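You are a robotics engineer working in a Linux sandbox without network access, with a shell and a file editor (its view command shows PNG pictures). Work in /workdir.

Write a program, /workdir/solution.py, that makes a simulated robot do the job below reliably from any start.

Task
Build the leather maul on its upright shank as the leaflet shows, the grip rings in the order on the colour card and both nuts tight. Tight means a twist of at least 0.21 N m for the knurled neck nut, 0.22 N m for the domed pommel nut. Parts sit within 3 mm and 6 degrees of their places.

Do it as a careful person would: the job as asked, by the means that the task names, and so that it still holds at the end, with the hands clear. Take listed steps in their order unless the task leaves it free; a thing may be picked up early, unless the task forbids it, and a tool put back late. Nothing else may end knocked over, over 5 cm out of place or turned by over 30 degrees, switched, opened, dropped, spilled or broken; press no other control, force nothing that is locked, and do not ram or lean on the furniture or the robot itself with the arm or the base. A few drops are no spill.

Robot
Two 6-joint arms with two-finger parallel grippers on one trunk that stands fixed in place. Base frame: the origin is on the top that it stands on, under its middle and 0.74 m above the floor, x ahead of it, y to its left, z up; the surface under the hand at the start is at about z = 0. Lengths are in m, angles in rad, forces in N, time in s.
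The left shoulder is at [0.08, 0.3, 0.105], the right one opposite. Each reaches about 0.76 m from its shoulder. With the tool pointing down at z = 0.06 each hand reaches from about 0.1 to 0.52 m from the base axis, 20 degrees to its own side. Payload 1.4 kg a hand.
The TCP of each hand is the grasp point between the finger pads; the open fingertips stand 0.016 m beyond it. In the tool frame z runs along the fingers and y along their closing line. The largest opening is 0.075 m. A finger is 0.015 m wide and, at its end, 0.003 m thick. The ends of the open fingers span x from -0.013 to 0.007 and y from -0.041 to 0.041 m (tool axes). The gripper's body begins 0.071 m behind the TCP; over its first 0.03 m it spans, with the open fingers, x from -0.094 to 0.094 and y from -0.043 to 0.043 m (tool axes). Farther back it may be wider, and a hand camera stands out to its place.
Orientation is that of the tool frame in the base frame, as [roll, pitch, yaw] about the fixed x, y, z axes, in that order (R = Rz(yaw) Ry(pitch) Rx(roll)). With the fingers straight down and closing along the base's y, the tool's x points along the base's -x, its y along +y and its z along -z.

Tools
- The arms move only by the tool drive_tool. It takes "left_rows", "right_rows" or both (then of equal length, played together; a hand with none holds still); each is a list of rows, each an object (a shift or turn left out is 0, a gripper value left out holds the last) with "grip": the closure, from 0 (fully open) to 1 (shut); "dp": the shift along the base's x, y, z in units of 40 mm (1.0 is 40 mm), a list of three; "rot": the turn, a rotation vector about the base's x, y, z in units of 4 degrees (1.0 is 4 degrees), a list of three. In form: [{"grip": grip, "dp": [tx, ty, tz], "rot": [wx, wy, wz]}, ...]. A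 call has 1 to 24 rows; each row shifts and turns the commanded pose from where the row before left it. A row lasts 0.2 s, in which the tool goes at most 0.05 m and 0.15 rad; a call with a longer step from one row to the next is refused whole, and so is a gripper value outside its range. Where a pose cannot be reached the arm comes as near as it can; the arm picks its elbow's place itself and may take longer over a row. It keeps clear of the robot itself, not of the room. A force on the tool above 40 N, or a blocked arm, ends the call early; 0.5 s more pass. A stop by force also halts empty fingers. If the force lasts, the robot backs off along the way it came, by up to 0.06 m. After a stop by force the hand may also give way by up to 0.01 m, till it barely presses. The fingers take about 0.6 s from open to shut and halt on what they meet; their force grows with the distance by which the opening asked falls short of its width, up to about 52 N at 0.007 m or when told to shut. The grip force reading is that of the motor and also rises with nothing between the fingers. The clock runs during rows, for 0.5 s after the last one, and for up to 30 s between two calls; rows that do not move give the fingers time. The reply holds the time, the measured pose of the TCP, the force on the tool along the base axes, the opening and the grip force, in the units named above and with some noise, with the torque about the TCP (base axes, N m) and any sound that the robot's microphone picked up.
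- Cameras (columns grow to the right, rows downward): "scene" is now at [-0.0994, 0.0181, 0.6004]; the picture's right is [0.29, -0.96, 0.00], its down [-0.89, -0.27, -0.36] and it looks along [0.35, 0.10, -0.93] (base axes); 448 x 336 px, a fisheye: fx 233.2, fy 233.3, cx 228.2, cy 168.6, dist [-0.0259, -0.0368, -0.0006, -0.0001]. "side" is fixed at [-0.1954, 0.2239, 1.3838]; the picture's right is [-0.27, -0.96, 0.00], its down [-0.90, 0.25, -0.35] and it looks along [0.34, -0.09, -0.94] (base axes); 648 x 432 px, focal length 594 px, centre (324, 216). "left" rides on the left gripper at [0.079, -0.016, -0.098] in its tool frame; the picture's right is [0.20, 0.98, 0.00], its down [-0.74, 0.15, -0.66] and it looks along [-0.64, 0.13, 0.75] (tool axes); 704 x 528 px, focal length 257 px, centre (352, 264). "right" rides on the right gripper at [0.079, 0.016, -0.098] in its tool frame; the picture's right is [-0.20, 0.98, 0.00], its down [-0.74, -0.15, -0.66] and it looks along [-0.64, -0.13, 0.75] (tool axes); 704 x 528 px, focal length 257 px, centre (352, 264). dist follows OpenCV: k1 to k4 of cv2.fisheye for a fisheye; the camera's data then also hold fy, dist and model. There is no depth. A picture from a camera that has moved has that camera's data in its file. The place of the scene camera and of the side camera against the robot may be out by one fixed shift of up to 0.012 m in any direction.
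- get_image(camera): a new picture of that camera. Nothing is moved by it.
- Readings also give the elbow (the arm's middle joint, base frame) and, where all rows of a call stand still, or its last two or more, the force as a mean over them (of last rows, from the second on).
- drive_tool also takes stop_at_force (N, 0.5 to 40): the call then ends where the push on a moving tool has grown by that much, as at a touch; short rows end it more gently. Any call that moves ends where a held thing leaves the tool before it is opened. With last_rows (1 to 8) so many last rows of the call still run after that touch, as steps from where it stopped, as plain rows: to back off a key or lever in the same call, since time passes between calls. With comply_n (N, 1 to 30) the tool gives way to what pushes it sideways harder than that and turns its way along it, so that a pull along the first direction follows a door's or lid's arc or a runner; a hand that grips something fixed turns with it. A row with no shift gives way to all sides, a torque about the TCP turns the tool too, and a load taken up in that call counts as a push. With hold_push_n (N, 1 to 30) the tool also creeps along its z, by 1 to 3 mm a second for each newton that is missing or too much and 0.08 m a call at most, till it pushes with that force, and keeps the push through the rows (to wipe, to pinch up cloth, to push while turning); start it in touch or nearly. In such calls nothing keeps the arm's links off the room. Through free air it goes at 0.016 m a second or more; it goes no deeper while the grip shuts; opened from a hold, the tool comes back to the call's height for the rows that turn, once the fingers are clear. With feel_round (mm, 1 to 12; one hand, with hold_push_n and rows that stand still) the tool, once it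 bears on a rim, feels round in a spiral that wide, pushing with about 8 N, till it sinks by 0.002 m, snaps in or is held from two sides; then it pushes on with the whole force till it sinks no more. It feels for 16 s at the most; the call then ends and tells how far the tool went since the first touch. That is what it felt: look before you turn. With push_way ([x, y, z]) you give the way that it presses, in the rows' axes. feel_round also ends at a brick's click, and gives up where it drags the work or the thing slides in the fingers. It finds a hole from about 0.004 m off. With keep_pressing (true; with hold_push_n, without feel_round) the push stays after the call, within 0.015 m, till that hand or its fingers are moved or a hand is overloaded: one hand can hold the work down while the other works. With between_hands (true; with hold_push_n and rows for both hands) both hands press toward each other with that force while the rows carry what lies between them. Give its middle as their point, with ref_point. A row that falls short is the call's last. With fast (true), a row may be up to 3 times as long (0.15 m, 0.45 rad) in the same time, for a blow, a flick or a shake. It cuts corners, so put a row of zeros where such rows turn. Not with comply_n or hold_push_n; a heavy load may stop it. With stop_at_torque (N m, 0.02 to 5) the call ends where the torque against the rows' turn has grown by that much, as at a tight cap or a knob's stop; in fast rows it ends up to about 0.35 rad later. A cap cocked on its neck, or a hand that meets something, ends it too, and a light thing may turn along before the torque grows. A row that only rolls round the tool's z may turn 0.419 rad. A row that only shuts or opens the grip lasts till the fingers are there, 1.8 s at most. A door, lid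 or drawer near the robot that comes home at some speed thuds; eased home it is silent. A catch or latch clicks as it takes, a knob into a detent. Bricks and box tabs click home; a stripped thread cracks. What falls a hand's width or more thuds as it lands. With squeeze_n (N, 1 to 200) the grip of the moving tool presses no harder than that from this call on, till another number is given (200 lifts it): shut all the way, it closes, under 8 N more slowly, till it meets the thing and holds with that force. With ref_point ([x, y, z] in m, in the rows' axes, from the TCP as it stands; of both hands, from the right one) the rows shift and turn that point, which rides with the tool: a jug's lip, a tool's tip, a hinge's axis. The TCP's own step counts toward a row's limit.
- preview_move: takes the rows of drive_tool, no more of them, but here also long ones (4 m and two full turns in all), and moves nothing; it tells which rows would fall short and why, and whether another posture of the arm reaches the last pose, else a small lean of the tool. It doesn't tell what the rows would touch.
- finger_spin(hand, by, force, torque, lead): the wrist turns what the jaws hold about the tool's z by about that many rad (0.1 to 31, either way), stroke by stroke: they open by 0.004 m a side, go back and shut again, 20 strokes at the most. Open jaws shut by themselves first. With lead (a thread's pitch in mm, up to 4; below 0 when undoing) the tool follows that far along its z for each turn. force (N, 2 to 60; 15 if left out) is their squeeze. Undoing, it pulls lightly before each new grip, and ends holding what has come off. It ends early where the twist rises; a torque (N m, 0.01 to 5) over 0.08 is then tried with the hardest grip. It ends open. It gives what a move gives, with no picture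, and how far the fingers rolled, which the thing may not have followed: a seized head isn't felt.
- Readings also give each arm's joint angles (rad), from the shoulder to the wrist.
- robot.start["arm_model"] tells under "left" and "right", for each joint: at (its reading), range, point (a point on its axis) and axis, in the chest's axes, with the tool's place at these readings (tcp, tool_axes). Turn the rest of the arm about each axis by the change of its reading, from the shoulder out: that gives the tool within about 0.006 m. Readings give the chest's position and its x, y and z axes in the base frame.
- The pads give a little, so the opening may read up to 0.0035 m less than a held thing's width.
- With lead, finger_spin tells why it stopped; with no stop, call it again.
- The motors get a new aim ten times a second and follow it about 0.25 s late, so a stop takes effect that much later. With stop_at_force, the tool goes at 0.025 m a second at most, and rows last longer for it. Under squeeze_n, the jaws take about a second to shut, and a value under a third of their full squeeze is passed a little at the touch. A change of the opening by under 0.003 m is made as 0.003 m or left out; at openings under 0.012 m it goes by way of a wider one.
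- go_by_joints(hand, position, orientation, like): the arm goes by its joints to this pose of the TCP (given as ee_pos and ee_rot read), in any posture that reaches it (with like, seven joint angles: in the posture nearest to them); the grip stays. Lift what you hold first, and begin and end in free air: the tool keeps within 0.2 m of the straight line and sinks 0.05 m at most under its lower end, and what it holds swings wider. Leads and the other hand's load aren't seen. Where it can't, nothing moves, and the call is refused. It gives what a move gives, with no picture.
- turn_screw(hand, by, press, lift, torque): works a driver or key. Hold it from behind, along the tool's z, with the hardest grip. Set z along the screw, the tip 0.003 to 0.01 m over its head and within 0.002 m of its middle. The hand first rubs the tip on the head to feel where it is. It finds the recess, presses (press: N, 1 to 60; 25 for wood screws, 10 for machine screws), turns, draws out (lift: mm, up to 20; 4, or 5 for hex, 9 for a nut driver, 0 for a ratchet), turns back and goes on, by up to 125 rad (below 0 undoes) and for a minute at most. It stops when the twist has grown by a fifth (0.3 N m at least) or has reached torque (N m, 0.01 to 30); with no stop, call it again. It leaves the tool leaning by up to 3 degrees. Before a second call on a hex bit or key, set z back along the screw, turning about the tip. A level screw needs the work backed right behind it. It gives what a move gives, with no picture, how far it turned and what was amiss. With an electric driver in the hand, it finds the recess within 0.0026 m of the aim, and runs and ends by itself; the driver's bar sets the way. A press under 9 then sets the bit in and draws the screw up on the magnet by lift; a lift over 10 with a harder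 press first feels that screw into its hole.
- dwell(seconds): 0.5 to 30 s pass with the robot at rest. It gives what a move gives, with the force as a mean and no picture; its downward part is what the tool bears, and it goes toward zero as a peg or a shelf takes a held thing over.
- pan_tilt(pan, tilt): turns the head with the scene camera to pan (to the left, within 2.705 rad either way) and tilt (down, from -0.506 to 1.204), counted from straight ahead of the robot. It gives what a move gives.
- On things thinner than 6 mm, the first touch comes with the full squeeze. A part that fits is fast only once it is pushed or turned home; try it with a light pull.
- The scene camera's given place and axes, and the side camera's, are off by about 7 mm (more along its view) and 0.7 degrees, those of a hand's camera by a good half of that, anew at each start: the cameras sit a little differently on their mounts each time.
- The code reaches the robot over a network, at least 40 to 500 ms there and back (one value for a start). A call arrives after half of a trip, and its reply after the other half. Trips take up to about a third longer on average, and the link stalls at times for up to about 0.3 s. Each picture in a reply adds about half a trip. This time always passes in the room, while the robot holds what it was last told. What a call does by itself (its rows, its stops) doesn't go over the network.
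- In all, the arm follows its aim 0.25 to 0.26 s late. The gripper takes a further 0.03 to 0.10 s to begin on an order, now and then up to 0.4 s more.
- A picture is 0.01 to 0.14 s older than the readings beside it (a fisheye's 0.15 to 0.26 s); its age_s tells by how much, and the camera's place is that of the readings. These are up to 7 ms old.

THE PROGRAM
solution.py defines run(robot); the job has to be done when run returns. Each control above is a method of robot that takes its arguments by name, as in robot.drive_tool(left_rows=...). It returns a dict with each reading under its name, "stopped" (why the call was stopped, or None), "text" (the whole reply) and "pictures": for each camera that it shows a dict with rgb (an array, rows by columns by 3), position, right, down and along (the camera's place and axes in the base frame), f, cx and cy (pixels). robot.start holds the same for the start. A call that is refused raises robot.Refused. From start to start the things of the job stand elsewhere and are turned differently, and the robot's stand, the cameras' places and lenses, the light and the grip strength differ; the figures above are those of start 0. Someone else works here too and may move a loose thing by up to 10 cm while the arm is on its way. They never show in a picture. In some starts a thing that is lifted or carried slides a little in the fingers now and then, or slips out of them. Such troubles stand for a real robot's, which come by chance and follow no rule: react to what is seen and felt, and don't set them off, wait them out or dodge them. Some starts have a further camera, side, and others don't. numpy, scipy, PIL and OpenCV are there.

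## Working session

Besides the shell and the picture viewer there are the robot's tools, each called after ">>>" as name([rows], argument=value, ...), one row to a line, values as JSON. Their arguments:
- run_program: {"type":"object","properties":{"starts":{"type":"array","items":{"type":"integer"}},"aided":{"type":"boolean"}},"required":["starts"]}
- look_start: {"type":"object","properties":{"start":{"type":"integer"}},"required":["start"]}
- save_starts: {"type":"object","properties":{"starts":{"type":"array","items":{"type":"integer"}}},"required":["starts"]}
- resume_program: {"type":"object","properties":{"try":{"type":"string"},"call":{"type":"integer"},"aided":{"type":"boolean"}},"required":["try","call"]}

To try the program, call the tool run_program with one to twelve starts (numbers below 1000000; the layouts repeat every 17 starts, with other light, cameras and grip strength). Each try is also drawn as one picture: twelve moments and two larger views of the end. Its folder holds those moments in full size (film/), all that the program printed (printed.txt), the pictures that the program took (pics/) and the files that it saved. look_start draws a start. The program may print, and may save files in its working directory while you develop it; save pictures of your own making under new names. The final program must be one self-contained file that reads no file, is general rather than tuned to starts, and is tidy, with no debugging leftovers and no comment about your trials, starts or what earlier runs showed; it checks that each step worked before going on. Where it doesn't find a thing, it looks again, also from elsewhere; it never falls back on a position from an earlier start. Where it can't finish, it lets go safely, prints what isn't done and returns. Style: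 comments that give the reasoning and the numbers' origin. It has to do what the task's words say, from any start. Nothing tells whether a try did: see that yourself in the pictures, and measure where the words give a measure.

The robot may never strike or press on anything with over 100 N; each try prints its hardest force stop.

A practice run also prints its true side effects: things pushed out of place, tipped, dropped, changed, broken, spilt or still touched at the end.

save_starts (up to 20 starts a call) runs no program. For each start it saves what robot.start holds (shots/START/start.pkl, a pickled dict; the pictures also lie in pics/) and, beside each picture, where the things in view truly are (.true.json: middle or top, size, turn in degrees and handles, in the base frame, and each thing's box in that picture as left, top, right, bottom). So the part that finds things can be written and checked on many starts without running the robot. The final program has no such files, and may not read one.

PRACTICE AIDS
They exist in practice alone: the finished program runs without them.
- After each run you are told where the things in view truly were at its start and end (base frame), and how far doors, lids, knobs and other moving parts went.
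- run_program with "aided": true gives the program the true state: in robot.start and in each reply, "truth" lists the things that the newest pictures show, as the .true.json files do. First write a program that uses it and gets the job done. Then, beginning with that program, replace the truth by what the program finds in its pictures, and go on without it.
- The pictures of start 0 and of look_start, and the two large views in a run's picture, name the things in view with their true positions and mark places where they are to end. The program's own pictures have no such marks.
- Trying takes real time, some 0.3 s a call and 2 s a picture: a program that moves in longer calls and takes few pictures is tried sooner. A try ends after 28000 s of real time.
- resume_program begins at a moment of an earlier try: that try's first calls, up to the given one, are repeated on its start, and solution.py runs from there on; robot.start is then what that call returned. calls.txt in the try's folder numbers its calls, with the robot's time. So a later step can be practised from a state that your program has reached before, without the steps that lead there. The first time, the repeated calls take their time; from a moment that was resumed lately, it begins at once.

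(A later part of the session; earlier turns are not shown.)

```bash
cd /workdir; ls; ls src; wc -l src/*.py; cat src/build.py; ls runs | tail -8
```

```text
dev
pics
runs
shots
solution.py
src
start0
view
__pycache__
build.py
chk1.py
collect.py
data.py
dev_note.py
dry.py
p1_arm.py
p2_room.py
p3_see.py
p4_map.py
p5_move.py
p6_look.py
p7_job.py
t1.py
t10.py
t11.py
t12.py
t13.py
t2.py
t3.py
t4.py
t5.py
t6.py
t7.py
t8.py
t9.py
    13 src/build.py
     7 src/chk1.py
    38 src/collect.py
    22 src/data.py
    46 src/dev_note.py
     7 src/dry.py
   237 src/p1_arm.py
   144 src/p2_room.py
   301 src/p3_see.py
   266 src/p4_map.py
   143 src/p5_move.py
   165 src/p6_look.py
   409 src/p7_job.py
    19 src/t1.py
    10 src/t10.py
    43 src/t11.py
    22 src/t12.py
    17 src/t13.py
    17 src/t2.py
    31 src/t3.py
    21 src/t4.py
    32 src/t5.py
    26 src/t6.py
    20 src/t7.py
    17 src/t8.py
    10 src/t9.py
  2083 total
"""python3 build.py [dev]: concatenate the sections into solution.py"""
import sys,glob,os
os.chdir('/workdir/src'); dev=len(sys.argv)>1
out=open('p0_head.txt').read() if os.path.exists('p0_head.txt') else ''
for f in sorted(glob.glob('p[1-9]_*.py')):
    L=[l for l in open(f).read().split('\n') if not l.endswith('# build') and (dev or not l.endswith('# dev'))]
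    out+='\n'.join(L).rstrip('\n')+'\n'
if dev:
    out=out.replace('from dev_note import','import sys; sys.path.insert(0,"/workdir/src")\nfrom dev_note import',1)+'\nimport dev_note\nrun=dev_note.logged(run)\n'
    out=out.replace('print(f"Trying again','note("TROUBLE",trouble); print(f"Trying again').replace('print(f"Stopped','note("STOPPED",trouble); print(f"Stopped')
else:
    while '\n\n\n\n' in out: out=out.replace('\n\n\n\n','\n\n\n')
open('/workdir/solution.py','w').write(out); compile(out,'s','exec'); print(len(out.split('\n')),'lines')
016_start107
016_start110
016_start112
016_start115
016_start116
016_start118
017_start0
017_start3
```

```bash
cd /workdir/src; cat p1_arm.py p2_room.py
```

```text
import cv2
import numpy as np
from scipy.ndimage import maximum_filter
from scipy.optimize import linear_sum_assignment
from scipy.spatial.distance import cdist
from scipy.spatial.transform import Rotation

UP = np.array([0.0, 0.0, 1.0])
DEG = np.pi / 180
from dev_note import note, dump, dump_seat, true_state  # dev


class Trouble(Exception):
    """A step that did not work; the text says which."""


# ---------------------------------------------------------------------------- geometry

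def norm(v):
    return np.linalg.norm(v, axis=-1)


def unit(v):
    return v / np.maximum(norm(v), 1e-12)[..., None]


def rot(vector):
    return Rotation.from_rotvec(vector).as_matrix()


def rotvec(R):
    return Rotation.from_matrix(R).as_rotvec()


def turn(axis, angle):
    """Rotations about x, y or z (0, 1, 2) for an array of angles."""
    i, j = (axis + 1) % 3, (axis + 2) % 3
    R = np.zeros(np.shape(angle) + (3, 3))
    R[..., axis, axis] = 1
    R[..., i, i] = R[..., j, j] = np.cos(angle)
    R[..., j, i] = np.sin(angle)
    R[..., i, j] = -R[..., j, i]
    return R


def aim(yaw, pitch):
    """Tool axes with the closing line level and the fingers `pitch` up from straight down,
    leaning toward the compass direction `yaw`."""
    return turn(2, yaw) @ turn(1, np.pi - pitch)


def at_height(xy, z):
    xy = np.asarray(xy)[..., :2]
    return np.concatenate([xy, np.zeros(xy.shape[:-1] + (1,)) + np.asarray(z)[..., None]], -1)


def grid(*axes):
    return np.stack(np.meshgrid(*axes, indexing="ij"), -1).reshape(-1, len(axes))


def picture_pose(picture):
    axes = np.array([picture["right"], picture["down"], picture["along"]]).T
    return np.array(picture["position"], float), Rotation.from_matrix(axes).as_matrix()


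# ---------------------------------------------------------------------------- one arm

# Balls that cover the gripper, as x, y, z, radius in tool axes: the data sheet's spans, and
# the fingers' taper as the hand's own camera shows it. A finger's y counts from its pad.
FINGER_BALLS = np.array([[-0.003, 0.002, 0.010, 0.009], [-0.005, 0.004, -0.006, 0.012],
                         [-0.012, 0.008, -0.028, 0.017], [-0.008, 0.013, -0.058, 0.019],
                         [-0.045, 0.013, -0.058, 0.024]])
BODY_BALLS = np.array([[-0.019, 0.022, -0.092, 0.028], [-0.019, -0.022, -0.092, 0.028],
                       [-0.069, 0.022, -0.092, 0.028], [-0.069, -0.022, -0.092, 0.028],
                       [-0.044, 0.0, -0.125, 0.036], [-0.044, 0.0, -0.170, 0.055]])
FULL_GAP = 0.075
# Corners of the last 36 mm of a finger, from its outline in the hand's own pictures.
FINGER_END = np.array([[5.2, 0.5, 16], [5.2, 3.5, 16], [-7.4, 0.5, 16], [-7.4, 3.5, 16],
                       [-8.2, 0.5, -20], [6.1, 0.5, -20], [6.1, 8.6, -20]]) / 1000


class Arm:
    """Kinematics of one arm, as read and as it truly stands.

    Joint angles q always mean readings. The true pose differs from the read one by degrees
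    and centimetres; `errors` describes that and is estimated from the arm's own pictures:
    6 joint offsets, sag per N m of joints 2 to 4, shift (3) and tilt (2) of the foot, and
    shift (3) and turn (3) of the camera on its mount. USUAL and SPREAD are the mean and the
    scatter that such fits give for this make of arm; its foot leans back by a degree.
    """

    USUAL = np.r_[np.zeros(6), 0.06 * DEG, np.zeros(6), -1 * DEG, np.zeros(6)]
    SPREAD = np.r_[np.array([0.7, 1.2, 1.2, 3, 1.5, 3, 0.05, 0.15, 0.35]) * DEG, 0.015, 0.008, 0.006,
                   [0.45 * DEG] * 2, [0.004] * 3, [0.35 * DEG] * 3]
    AXES = (2, 1, 1, 1, 0, 2)

    def __init__(self, start, hand):
        self.hand = hand
        self.errors = self.USUAL
        self.load = None
        self._measure(start["arm_model"][hand], np.array(start["chest position"]))
        self.read(start)
        p, R = self.fk(self.q)
        eye, eye_axes = picture_pose(start["pictures"][hand])
        self.eye, self.eye_axes = R.T @ (eye - p), R.T @ eye_axes
        self.poses = self._free_poses()

    def _measure(self, model, chest):
        """Link vectors, from the maker's model turned back to where the arm stands straight up."""
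        used = [i for i, axis in enumerate(model["axis"]) if np.any(axis)]
        axes, points = unit(np.array(model["axis"])[used]), np.array(model["point"])[used] + chest
        tcp = np.array(model["tcp"]) + chest
        straight = np.array([0, 0, 0, 0, np.pi / 2, 0])
        for i in reversed(range(6)):
            R = rot(axes[i] * (straight[i] - model["at"][used[i]]))
            tcp = points[i] + R @ (tcp - points[i])
            points[i + 1:] = points[i] + (points[i + 1:] - points[i]) @ R.T
            axes[i + 1:] = axes[i + 1:] @ R.T
        sign = np.sign(axes[range(6), self.AXES])
        self.limits = np.sort((np.array(model["range"])[used] - straight[:, None]) * sign[:, None])
        wrist = [points[5, 0], 0, points[4, 2]]
        nodes = np.array([points[0] * [1, 1, 0], *points[1:4], wrist, wrist, tcp])
        nodes[:, 1] = points[0, 1]
        self.foot, self.links = nodes[0], np.diff(nodes, axis=0)

    def _free_poses(self):
        """A fixed spread of postures above the table, to look from and to route through."""
        low = [0.10, -110 * DEG, 0.10, -70 * DEG, -15 * DEG, -20 * DEG]
        high = [0.45, 110 * DEG, 0.40, 70 * DEG, 65 * DEG, 20 * DEG]
        reach, bearing, z, yaw, pitch, roll = np.random.default_rng(0).uniform(low, high, (30000, 6)).T
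        p = self.foot + np.c_[reach * np.cos(bearing), reach * np.sin(bearing), z]
        q, room = self.ik(p, aim(bearing + yaw, pitch) @ turn(2, roll))
        # Nothing is known of the room beside and behind the table, so the hand stays over it.
        return q[(room > 0.12) & (abs(p[:, 1]) < 0.52) & (p[:, 0] > 0.08)]

    def read(self, reply):
        R = Rotation.from_euler("xyz", reply[self.hand + "_ee_rot"]).as_matrix()
        self.q = self.ik(np.array(reply[self.hand + "_ee_pos"]), R)[0]
        self.gap = reply[self.hand + "_finger_gap"]
        self.force = np.array(reply[self.hand + "_force"])
        self.torque = np.array(reply[self.hand + "_wrist_torque"])

    def _chain(self, q):
        """Places of foot, joints and TCP, and the tool's axes."""
        R, points = np.eye(3), [self.foot + np.zeros(q.shape[:-1] + (3,))]
        for i, axis in enumerate(self.AXES):
            R = R @ turn(axis, q[..., i])
            points.append(points[-1] + R @ self.links[i])
        return np.stack(points, -2), R

    def fk(self, q):
        points, R = self._chain(q)
        return points[..., -1, :], R

    def ik(self, p, R):
        """Elbow-up joint angles, and the room (rad) left to the nearest limit."""
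        wrist = p - R @ self.links[5] - self.foot
        q1 = np.arctan2(wrist[..., 1], wrist[..., 0])
        M = turn(2, -q1) @ R
        lean = np.arctan2(M[..., 0, 2], M[..., 2, 2]) % (2 * np.pi)
        q5 = -np.arcsin(np.clip(M[..., 1, 2], -1, 1))
        q6 = np.arctan2(M[..., 1, 0], M[..., 1, 1])
        x = norm(wrist[..., :2]) - self.links[0, 0] - self.links[3, 2] * np.sin(lean)
        z = wrist[..., 2] - self.links[0, 2] - self.links[3, 2] * np.cos(lean)
        a, b = norm(self.links[1:3])
        bend = np.arccos(np.clip((x * x + z * z - a * a - b * b) / (2 * a * b), -1, 1))
        q2 = np.arctan2(x, z) - np.arctan2(b * np.sin(bend), a + b * np.cos(bend))
        q3 = bend - np.arctan2(self.links[2, 0], self.links[2, 2])
        q = np.stack([q1, q2, q3, lean - q2 - q3, q5, q6], -1)
        return q, self.room(q)

    def room(self, q):
        # Under 0.55 rad on joint 3 the elbow is nearly straight and the arm steers badly.
        return np.minimum(np.minimum(q - self.limits[:, 0], self.limits[:, 1] - q).min(-1), q[..., 2] - 0.55)

    def _bend(self, q, errors):
        """True joint angles less read ones. Weights (N m at full lever) are rough guesses for an
        arm of this size; the estimated sag makes up for them."""
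        hand = 1.3 * np.sin(q[..., 1:4].sum(-1))
        forearm = 4.8 * np.sin(q[..., 1:3].sum(-1) + np.arctan2(self.links[2, 0], self.links[2, 2]))
        upper_arm = 8.0 * np.sin(q[..., 1])
        bend = np.zeros(q.shape) + errors[:6]
        bend[..., 1:4] += errors[6:9] * np.stack([hand + forearm + upper_arm, hand + forearm, hand], -1)
        return bend

    def skeleton(self, q, errors=None):
        errors = self.errors if errors is None else errors
        points, R = self._chain(q + self._bend(q, errors))
        tilt = rot([*errors[12:14], 0])
        return self.foot + errors[9:12] + (points - self.foot) @ tilt.T, tilt @ R

    def tool(self, q=None, errors=None):
        """Where the TCP truly is, and the tool's true axes."""
        points, R = self.skeleton(self.q if q is None else q, errors)
        return points[..., -1, :], R

    def camera(self, q=None, errors=None):
        errors = self.errors if errors is None else errors
        p, R = self.tool(q, errors)
        return p + R @ (self.eye + errors[14:17]), R @ rot(errors[17:20]) @ self.eye_axes

    def solve(self, p, R):
        """Readings at which the tool truly stands at p, R, and their room."""
        tilt = rot([*self.errors[12:14], 0])
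        true, room = self.ik(self.foot + (p - self.foot - self.errors[9:12]) @ tilt, tilt.T @ R)
        q = true - self._bend(true - self._bend(true, self.errors), self.errors)
        return q, np.minimum(room + 0.1, self.room(q))

    def frames(self, q, points):
        """Whether the camera at each posture has each point in the part of its picture that the
        fingers leave free, and the lines from the camera to the points."""
        eye, axes = self.camera(q)
        rays = points - eye[..., None, :]
        local = rays @ axes
        across, down = np.moveaxis(local[..., :2] / np.maximum(local[..., 2:], 1e-3), -1, 0)
        return (abs(across) < 1.2) & (down > -0.88) & (down < np.where(abs(across) > 0.7, 0, -0.3)), rays

    def finger(self, side):
        """Corners of a finger's end (side 1 or -1) in tool axes."""
        return (FINGER_END + [0, self.gap / 2, 0]) * [1, side, 1]

    def hand_balls(self, gap):
        """Fingers first, then body, camera and what is carried."""
        finger = FINGER_BALLS + [0, gap / 2, 0, 0]
        balls = [finger, finger * [1, -1, 1, 1], BODY_BALLS, [[*self.eye, 0.024]]]
        if self.load:
            balls.append([[*self.load.centre, self.load.shape.bulk]])
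        return np.concatenate(balls)

    def balls(self, q=None, gap=None):
        """Centres and radii of balls that cover the hand and then, five each, forearm and upper arm."""
        points, R = self.skeleton(self.q if q is None else q)
        hand = self.hand_balls(self.gap if gap is None else gap)
        along = np.linspace(1, 0.2, 5)[:, None]
        centres = [points[..., 6:, :] + hand[:, :3] @ np.swapaxes(R, -1, -2)]
        centres += [points[..., [i], :] * (1 - along) + points[..., [i + 1], :] * along for i in (2, 1)]
        return np.concatenate(centres, -2), np.r_[hand[:, 3], [0.045] * 10]
from p1_arm import *  # build


# ---------------------------------------------------------------------------- the things

class Shape:
    """A turned part, given by the radius of the bore in its top face and by its outline as
    (radius, height) pairs, all in mm."""

    def __init__(self, name, bore, *outline):
        self.name, self.bore = name, bore / 1000
        self.profile = np.array(outline) / 1000
        self.radius, self.height = self.profile.max(0)
        self.middle = self.height / 2
        # Fingertips go almost down to the table, but take the tall head above its middle.
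        self.hold = 0.003 if self.height < 0.03 else 0.04
        self.bulk = np.hypot(self.radius, self.height / 2)
        angle = np.linspace(0, 2 * np.pi, 48, endpoint=False)
        self.points = np.array([[r * np.cos(a), r * np.sin(a), z - self.middle]
                                for r, z in self.profile for a in angle])


# Sizes of the kit, measured in calibrated pictures.
HEAD = Shape("head", 6.2, (25, 0), (28, 3), (28, 57), (25, 60))
WIDE_WASHER = Shape("wide washer", 6, (22, 0), (23, 1), (23, 7), (22, 8))
NECK_NUT = Shape("neck nut", 5.6, (15.5, 0), (16.3, 1), (16.3, 13), (15.5, 14))
RING = Shape("ring", 4.2, (15, 0), (16, 1), (16, 9), (15, 10))
SMALL_WASHER = Shape("small washer", 4.2, (15, 0), (16, 1), (16, 7), (15, 8))
POMMEL = Shape("pommel nut", 0, (14, 0), (17, 4), (18, 10), (17, 15), (14, 19), (7, 22))
# The leaflet's order, from the bottom up.
ORDER = [HEAD, WIDE_WASHER, NECK_NUT] + [RING] * 9 + [SMALL_WASHER, POMMEL]
PLATE = np.array([0.09, 0.12, 0.008])    # the board under the socket
SOCKET_TOP = 0.020
SEATS = SOCKET_TOP + np.cumsum([0] + [shape.height for shape in ORDER])
TIP = 0.211                              # height of the shank's upper end
ROD = 0.004                              # radius of its upper half
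LEAN = 30 * DEG                          # card and leaflet lean back by this


class Box:
    """An upright box. `size` is along its heading, across it, and up."""

    def __init__(self, xy, yaw, size):
        self.xy, self.yaw, self.size = np.array(xy, float), yaw, np.array(size)

    def local(self, points):
        return (points - at_height(self.xy, 0)) @ turn(2, self.yaw)

    def distance(self, points):
        return norm(np.maximum(abs(self.local(points)) - self.size * [0.5, 0.5, 1], 0))


class Sign(Box):
    """Card or leaflet: a sheet that leans back over its foot and faces against its heading."""

    def distance(self, points):
        x, _, z = np.moveaxis(self.local(points), -1, 0)
        return np.maximum(super().distance(points), z * np.sin(LEAN) - (x + self.size[0] / 2) * np.cos(LEAN))

    def face(self, right, up):
        """Points of the sheet, counted from the middle of its lower edge."""
        local = np.stack(np.broadcast_arrays(up * np.sin(LEAN) - self.size[0] / 2, -right, up * np.cos(LEAN)), -1)
        return at_height(self.xy, 0) + local @ turn(2, self.yaw).T


CARD_SIZE = (0.100, 0.200, 0.135)
LEAFLET_SIZE = (0.193, 0.420, 0.265)
# The card's nine colour stripes, from number 1 at the head end: 0.064 wide, 0.01 high.
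STRIPES = 0.0305 + 0.01137 * np.arange(9)
STRIPE_MIDDLE = 0.004


class Room:
    """What is known to stand on the table, and how far points are from it."""

    def __init__(self, start):
        self.arms = [Arm(start, hand) for hand in ("left", "right")]
        self.things = []
        self.card = self.leaflet = self.plate = None
        self.base_plates = [Box(arm.foot[:2], 0, (0.072, 0.2, 0.006)) for arm in self.arms]
        self.built = SOCKET_TOP           # how high the shank is filled

    def other(self, arm):
        return self.arms[arm is self.arms[0]]

    def posts(self, skip=None):
        """Upright cylinders as x, y, radius, top."""
        posts = [(-0.02, 0, 0.06, 0.25), (-0.07, 0, 0.06, 0.7)]      # the head's mast leans back
        posts += [(*thing.xy, thing.shape.radius, thing.shape.height) for thing in self.things if thing is not skip]
        if self.plate and skip is not self.plate:
            # Socket and head, the grip, and the rod with the 3 mm that it can lean.
            posts += [(*self.plate.xy, 0.033, min(self.built, 0.088)), (*self.plate.xy, 0.019, self.built),
                      (*self.plate.xy, ROD + 0.003, TIP)]
        return np.array(posts)

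    def distance(self, points, skip=None):
        """Distance to all but the table top and the arms."""
        posts = self.posts(skip)
        nearest = cylinder_distance(points, posts)
        return np.minimum(nearest, self.box_distance(points))

    def box_distance(self, points):
        boxes = (self.card, self.leaflet, self.plate, *self.base_plates)
        return np.min([box.distance(points) for box in boxes if box], 0)

    def arm_distance(self, points, arm):
        centres, radii = arm.balls()
        nearest = (cdist(points.reshape(-1, 3), centres) - radii).min(1).reshape(points.shape[:-1])
        return np.minimum(nearest, self.base_distance(points, arm))

    @staticmethod
    def base_distance(points, arm):
        return cylinder_distance(points, np.array([[*arm.foot[:2], 0.05, 0.15]]))

    def clearance(self, arm, q, gap=None, touching=None, alone=False):
        """Free space around the arm at postures q. With `touching`, fingers and load may meet
        that thing and the table; with `alone`, the other arm is taken to be out of the way."""
        centres, radii = arm.balls(q, gap)
        hand = len(radii) - 10
        free = np.minimum(self.distance(centres), centres[..., 2])
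        if touching:
            working = list(range(2 * len(FINGER_BALLS))) + [hand - 1] * bool(arm.load)
            free[..., working] = self.distance(centres[..., working, :], touching)
        if not alone:
            free = np.minimum(free, self.arm_distance(centres, self.other(arm)))
        upper_arm = norm(centres[..., :hand, None, :] - centres[..., None, -5:, :]).min(-1) - 0.035
        own = np.minimum(upper_arm, self.base_distance(centres[..., :hand, :], arm))
        free[..., :hand] = np.minimum(free[..., :hand], own)
        return (free - radii).min(-1)

    def in_sight(self, arm, q, points, stop_short=0.035):
        """Whether the camera of the arm at posture q has a free line to each point."""
        eye = arm.camera(q)[0]
        rays = points - eye
        samples = eye + np.linspace(0.02, norm(rays) - stop_short, 40)[..., None] * unit(rays)
        free = np.minimum(self.distance(samples), self.arm_distance(samples, self.other(arm)))
        return np.minimum(free, self.base_distance(samples, arm)).min(0) > 0


def cylinder_distance(points, posts):
    flat = points.reshape(-1, 3)
    beside = np.maximum(cdist(flat[:, :2], posts[:, :2]) - posts[:, 2], 0)
    above = np.maximum(flat[:, 2:] - posts[:, 3], 0)
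    return np.sqrt((beside * beside + above * above).min(1)).reshape(points.shape[:-1])
```

```bash
cd /workdir/src; cat p3_see.py
```

```text
from p2_room import *  # build


# ---------------------------------------------------------------------------- pictures

def contrast(a, b):
    """Difference of two tones. Brightness counts half, since shadows and glare change it too."""
    d = a - b
    return norm(d - 0.5 * d.mean(-1, keepdims=True))


def chroma(tone):
    return tone - tone.mean(-1, keepdims=True)


def sample(image, uv):
    """The image's values at an array of places. OpenCV wants them as a block of short rows."""
    count = uv.size // 2
    block = np.zeros((count // 1024 + 1, 1024, 2), np.float32)
    block.reshape(-1, 2)[:count] = uv.reshape(-1, 2)
    values = cv2.remap(image, block, None, cv2.INTER_LINEAR, borderMode=cv2.BORDER_REPLICATE)
    return values.reshape(-1, *image.shape[2:])[:count].reshape(uv.shape[:-1] + image.shape[2:])


class View:
    """A picture and the place it was taken from.

    Tones are logarithms of the pixel values, so their differences do not depend on the
    light's strength or the camera's colour cast. `table` tells how much each pixel has the
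    table's colour, which is taken from this picture, starting from the guess given.
    """

    def __init__(self, picture, arm=None, table_colour=None):
        self.tone = np.log(cv2.GaussianBlur(picture["rgb"].astype(np.float32), (0, 0), 0.7) + 8)
        self.size = np.array(self.tone.shape[1::-1])
        self.f = np.array([picture["f"], picture.get("fy", picture["f"])])
        self.centre = np.array([picture["cx"], picture["cy"]]) - 0.5
        self.fisheye = picture.get("dist")
        self.p, self.R = picture_pose(picture)
        self.arm = arm
        if arm:
            R = self.R @ arm.eye_axes.T
            self.q = arm.ik(self.p - R @ arm.eye, R)[0]
            self.p, self.R = arm.camera(self.q)
        self._find_table(table_colour)

    def _find_table(self, colour):
        colours = chroma(self.tone)
        if colour is None:
            ahead = at_height(grid(np.linspace(0.1, 0.4, 30), np.linspace(-0.25, 0.25, 50)), 0)
            colour = np.median(sample(colours, self.project(ahead)), 0)
        some = colours[::4, ::4].reshape(-1, 3)
        for width in (0.10, 0.07, 0.05):
            near = norm(some - colour) < width
            colour = np.median(some[near], 0) if near.sum() > 50 else colour
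        # Glare pales the table to about half of its colour; deep shade strengthens it a little.
        share = np.clip(colours @ colour / (colour @ colour + 1e-6), 0.55, 1.3)
        self.table = np.exp(-0.5 * (norm(colours - share[..., None] * colour) / 0.045) ** 2).astype(np.float32)
        self.table_colour = colour
        # Paper has no more colour than warm light gives it, and is not much darker than the table even in shade.
        level = self.tone.mean(-1)
        level -= np.average(level, weights=self.table ** 4 + 1e-9)
        self.paper = (1 - self.table) * np.exp(-(norm(colours) / 0.32) ** 4) * np.clip(2 + 4 * level, 0, 1)
        self.paper = self.paper.astype(np.float32)

    def project(self, points):
        d = (points - self.p) @ self.R
        if self.fisheye is None:
            return self.centre + self.f * d[..., :2] / np.maximum(d[..., 2:], 1e-3)
        angle = np.arctan2(norm(d[..., :2]), d[..., 2])[..., None]
        bent = angle * np.polyval([*self.fisheye[::-1], 1], np.minimum(angle, 1.1) ** 2)
        return self.centre + self.f * unit(d[..., :2]) * bent

    def shows(self, uv, border=2):
        inside = ((uv > border) & (uv < self.size - 1 - border)).all(-1)
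        # A fisheye's picture is black beyond 0.92 focal lengths from its middle.
        return inside if self.fisheye is None else inside & (norm((uv - self.centre) / self.f) < 0.92)

    def outline(self, points, count=48):
        """Evenly spread places on the outline of a convex body: in space, in the picture, and
        the outward normals in the picture."""
        uv = self.project(points)
        hull = cv2.convexHull(uv.astype(np.float32), returnPoints=False)[:, 0]
        hull = np.r_[hull, hull[0]]
        way = np.r_[0, np.cumsum(norm(np.diff(uv[hull], axis=0)))]
        stations = (np.arange(count) + 0.5) / count * way[-1]
        rim = np.stack([np.interp(stations, way, column) for column in points[hull].T], 1)
        uv = self.project(rim)
        normals = unit(np.roll(uv, -1, 0) - np.roll(uv, 1, 0))[:, ::-1] * [1, -1]
        return rim, uv, normals * np.sign(((uv - uv.mean(0)) * normals).sum())

    def edges(self, uv, normals, reach):
        """Offset (px) and strength of the best edge within reach along each normal. Edges with
        table on their outer side come first, which passes over a part's inner rim."""
        steps = np.arange(-reach - 1.5, reach + 1.6, 0.25)
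        places = uv[:, None] + steps[:, None] * normals[:, None]
        profile = sample(self.tone, places)
        strength, steps = contrast(profile[:, 8:], profile[:, :-8]), steps[4:-4]
        outside = sample(self.table, places[:, 4:-4] + 3 * normals[:, None])
        peaks = strength >= np.maximum(np.roll(strength, 1, 1), np.roll(strength, -1, 1))
        merit = np.sqrt(strength) * peaks * (0.3 + outside) * (1 - 0.3 * (steps / reach) ** 2)
        best = np.argmax(merit[:, 2:-2], 1) + 2
        before, peak, after = (strength[np.arange(len(uv)), best + k] for k in (-2, 0, 2))
        between = 0.25 * (before - after) / np.minimum(before - 2 * peak + after, -1e-6)
        return steps[best] + between.clip(-0.5, 0.5), peak

    def fit(self, shape, centre, reach=0.005):
        """Move an upright part until its outline lies on edges. Returns its centre and the share
        of the outline that found an edge."""
        centre = np.array(centre)
        for narrowing in (1, 0.5, 0.3):
            pixels = max(self.f[0] / max((centre - self.p) @ self.R[:, 2], 0.05) * reach * narrowing, 1.5)
            rim, uv, normals = self.outline(shape.points + centre)
            offsets, strength = self.edges(uv, normals, pixels)
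            slopes = ((self.project(rim + 1e-4 * np.eye(3)[:, None]) - uv) * normals).sum(-1).T / 1e-4
            weight = trust = np.minimum(strength / 0.12, 1) * self.shows(uv)
            for _ in range(5):
                move = np.linalg.solve((slopes.T * weight) @ slopes + 100 * np.eye(3), (slopes.T * weight) @ offsets)
                miss = offsets - slopes @ move
                weight = trust / (1 + (miss / (0.4 * pixels)) ** 2) ** 2
            centre += move
        return centre, np.mean(trust * np.exp(-0.5 * (miss / 0.6) ** 2))

    def bore(self, top):
        """Middle and radius of the dark bore near `top` in a part's top face; the radius is 0
        if no round dark spot is there."""
        spots = at_height(grid(*[np.linspace(-0.014, 0.014, 41)] * 2), 0)
        r = norm(spots)
        face = sample(self.tone, self.project(top + spots)).mean(-1).reshape(41, 41)
        dip = cv2.GaussianBlur(face, (0, 0), 7) - cv2.GaussianBlur(face, (0, 0), 3.5)
        top = top + spots[np.argmax(np.where(r < 0.007, dip.ravel(), -1))]
        for _ in range(3):
            light = np.exp(sample(self.tone, self.project(top + spots))).mean(-1)
            dark = (1 - light / np.median(light[(r > 0.0095) & (r < 0.013)]))[r < 0.009]
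            depth = max(np.percentile(dark, 97), 0.01)
            share = np.clip((dark / depth - 0.3) / 0.4, 1e-6, 1)
            top = top + share @ spots[r < 0.009] / share.sum()
        radius = 0.009 * np.sqrt(share.mean())
        # Of all spots of one area, a disc lies closest round its middle.
        scatter = np.sqrt(2 * share @ r[r < 0.009] ** 2 / share.sum()) / radius
        return top, radius * (depth > 0.35 and scatter < 1.07 and 0.003 < radius < 0.0075)

    def finger_ray(self, side):
        """Direction (camera axes) in which the first corner of a finger is seen, or None."""
        p, R = self.arm.tool(self.q)
        corners = p + self.arm.finger(side) @ R.T
        _, uv, normals = self.outline(corners, 80)
        tip = self.project(corners[0])
        uv, normals = (each[norm(uv - tip) < 24] for each in (uv, normals))
        shifts = grid(*[np.arange(-26.0, 27)] * 2)
        inner, outer = (sample(self.tone, shifts[:, None] + uv + k * normals) for k in (-2, 2))
        # The finger is even in tone, and darker than nearly all that lies behind it.
        score = (np.tanh(contrast(inner, outer) / 0.15) * np.sign((outer - inner).mean(-1))).mean(1)
        score -= np.tanh(inner.mean(-1).std(1))
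        shift = shifts[np.argmax(score)]
        for reach in (3, 2):
            shift = shift + np.linalg.lstsq(normals, self.edges(uv + shift, normals, reach)[0].clip(-1.5, 1.5))[0]
        return unit(np.r_[(tip + shift - self.centre) / self.f, 1]) if score.max() > 0.75 else None

    def round_things(self):
        """Centres of places where the outline of a part has a different tone inside and an even
        table all round outside, best first."""
        pixel, corner = 0.002, np.array([-0.15, -0.85])
        table = at_height(corner + np.stack(np.meshgrid(np.arange(520), np.arange(850)), -1) * pixel, 0)
        from_above = sample(np.dstack([self.tone, self.table]), self.project(table))
        from_above = cv2.GaussianBlur(from_above, (0, 0), 1)
        places = table[::2, :440:2]
        rays = places - self.p
        # Flatter than 22 degrees a part is too few pixels deep to be placed well.
        usable = self.shows(self.project(places)) & (norm(rays) < self.p[2] / np.sin(22 * DEG))
        around = np.linspace(0, 2 * np.pi, 12, endpoint=False)
        outward = np.c_[np.cos(around), np.sin(around)][:, None]
        found = []
        for shape in (RING, WIDE_WASHER, HEAD):
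            rim = rays[usable][:, :2] + shape.radius * outward
            # The outline is the top rim on the far side and the bottom rim on the near side.
            z = np.where((rim * outward).sum(-1) > 0, shape.height, 0)
            rim = self.p[:2] + rim * (self.p[2] / np.maximum(self.p[2] - z, 0.005))[..., None] - corner
            inner, outer = (sample(from_above, (rim + side * outward) / pixel) for side in (-0.005, 0.005))
            parted = np.tanh(contrast(inner[..., :3], outer[..., :3]) / 0.2) * np.sqrt(outer[..., 3])
            parted = np.maximum(parted, outer[..., 3] - inner[..., 3])
            uneven = np.tanh(contrast(outer[..., :3], np.roll(outer[..., :3], 1, 0)) / 0.3)
            score = np.zeros(usable.shape)
            score[usable] = (parted - 0.4 * uneven).mean(0)
            score = cv2.GaussianBlur(score, (0, 0), 0.6)
            peaks = (score > 0.35) & (score == maximum_filter(score, 7))
            found += [(s, shape, at_height(place, shape.middle)) for s, place in zip(score[peaks], places[peaks])]
        return sorted(found, key=lambda item: -item[0])

    def colour_of(self, shape, centre):
        """Colour of a part: its chroma against the table's, and its brightness against the
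        table around it. Neither depends on the camera or the light."""
        uv = self.outline(shape.points + centre, 32)[1]
        middle = uv.mean(0)
        inside = sample(self.tone, middle + (uv - middle) * np.linspace(0.45, 0.85, 5)[:, None, None]).reshape(-1, 3)
        around = middle + (uv - middle) * np.array([1.6, 2.0])[:, None, None]
        level = np.average(sample(self.tone, around).mean(-1), weights=sample(self.table, around) + 1e-6)
        # Sheen only ever pales a colour, so the more colourful half of the pixels is the truer.
        strength = norm(chroma(inside))
        tone = np.median(inside[strength >= np.median(strength)], 0)
        return chroma(tone) - self.table_colour + tone.mean() - level

    def across(self, point):
        """The level direction square to the line of sight."""
        return unit(np.cross(point - self.p, UP))

    def rod(self, xy, lowest, reach):
        """How far across the line of sight the shank's top stands from xy, and how clearly.
        The bright steel mirrors its surroundings, so its edges are faint and are summed along
        each 6 mm of it before their strength is taken."""
        pixel, heights = 0.0002, np.arange(TIP - 0.003, lowest, -0.001)
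        offsets = np.arange(-reach - 0.006, reach + 0.006, pixel)
        points = at_height(xy, 0) + heights[:, None, None] * UP + offsets[:, None] * self.across(at_height(xy, TIP))
        strip = cv2.blur(sample(self.tone, self.project(points)), (1, 6))
        half = int(1.2 * norm(points[0, 0] - self.p) / self.f[0] / pixel)
        edge = np.sqrt(contrast(np.roll(strip, half, 1), np.roll(strip, -half, 1))).mean(0)
        width = round(ROD / pixel)
        score = (np.roll(edge, width) * np.roll(edge, -width))[abs(offsets) < reach]
        return offsets[abs(offsets) < reach][np.argmax(score)], score.max()

    def seek(self, points, shifts, hidden=(), keep=lambda rim: True):
        """For each shift in space, how well the outline of a body lies on edges (0 to 1). Left
        out are the places behind the `hidden` bodies, and those that `keep` rejects."""
        rim, uv, normals = self.outline(points, 96)
        free = self.shows(uv) & keep(rim)
        for body in hidden:
            hull = cv2.convexHull(self.project(body).astype(np.float32))
            free &= [cv2.pointPolygonTest(hull, tuple(place), True) < -2 for place in uv]
        uv = self.project(rim[free] + shifts[:, None])
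        inner, outer = (sample(self.tone, uv + k * normals[free]) for k in (-1.2, 1.2))
        return np.tanh(contrast(inner, outer) / 0.25).sum(1) / max(free.sum(), 20)

    def value(self, layer, points):
        uv = self.project(points)
        return sample(layer, uv) * self.shows(uv)


# A template is a list of groups of point pairs, in a box's own axes: a function that gives the
# worth of a pair in a view, the pairs' inner points and their outer points.

def paper_on_table(view, inner, outer):
    return view.value(view.paper, inner) * view.value(view.table, outer)


def paper_edge(view, inner, outer):
    step = contrast(sample(view.tone, view.project(inner)), sample(view.tone, view.project(outer)))
    return view.value(view.paper, inner) * np.maximum(view.value(view.table, outer), 0.7 * np.tanh(step / 0.2))


def print_on_paper(view, inner, outer):
    step = contrast(sample(view.tone, view.project(inner)), sample(view.tone, view.project(outer)))
    return np.tanh(step / 0.4) * view.value(view.paper, outer)


def board_on_table(view, inner, outer):
    unlike = [norm(chroma(sample(view.tone, view.project(points))) - view.table_colour) for points in (inner, outer)]
    return np.clip((unlike[0] - unlike[1]) / 0.3, 0, 1) * view.shows(view.project(outer))


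def sign_template(size, slack):
    sign = Sign((0, 0), 0, size)
    half, length = size[1] / 2, (size[2] - 0.002) / np.cos(LEAN)
    across, up = np.linspace(-0.85, 0.85, 6) * half, np.linspace(0.015, 0.12, 6)
    groups = [(paper_on_table, sign.face(across, 0.003 + slack), sign.face(across, 0) - [slack, 0, 0]),
              (paper_edge, sign.face(across, length - slack), sign.face(across, length + slack))]
    groups += [(paper_edge, sign.face(side * (half - slack), up), sign.face(side * (half + slack), up))
               for side in (-1, 1)]
    if size == CARD_SIZE:
        groups.append((print_on_paper, sign.face(STRIPE_MIDDLE, STRIPES), sign.face(0.07, STRIPES)))
    return groups


def stripes_template(slack):
    """The four borders of the card's block of stripes."""
    card, across = Sign((0, 0), 0, CARD_SIZE), STRIPE_MIDDLE + np.linspace(-0.025, 0.025, 6)
    groups = []
    for side, end in ((-1, STRIPES[0]), (1, STRIPES[-1])):
        groups.append((print_on_paper, *(card.face(across, end + side * (0.005 + k * slack)) for k in (-1, 1))))
        groups.append((print_on_paper, *(card.face(STRIPE_MIDDLE + side * (0.032 + k * slack), STRIPES) for k in (-1, 1))))
    return groups


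def plate_template(size, slack):
    groups = []
    for quarter in range(4):
        out, along = size[quarter % 2] / 2, np.linspace(-0.4, 0.4, 5) * size[1 - quarter % 2]
        inner, outer = (at_height(grid([out + side * slack], along), size[2] / 2) for side in (-1, 1))
        groups.append((board_on_table, inner @ turn(2, quarter * np.pi / 2).T, outer @ turn(2, quarter * np.pi / 2).T))
    return groups


def best_pose(views, template, poses):
    """The x, y, yaw among `poses` that fits the template best, and how well (0 to 1). Every
    group has to fit, but one that is hidden does not rule a pose out."""
    score = np.ones(len(poses))
    for worth, inner, outer in template:
        axes, origin = np.swapaxes(turn(2, poses[:, 2]), 1, 2), at_height(poses, 0)[:, None]
        score *= 0.1 + 0.9 * np.mean([worth(v, origin + inner @ axes, origin + outer @ axes).mean(1) for v in views], 0)
        kept = np.argsort(-score)[:max(len(poses) // 4, 3000)]
        poses, score = poses[kept], score[kept]
    return poses[0], score[0] ** (1 / len(template))
```

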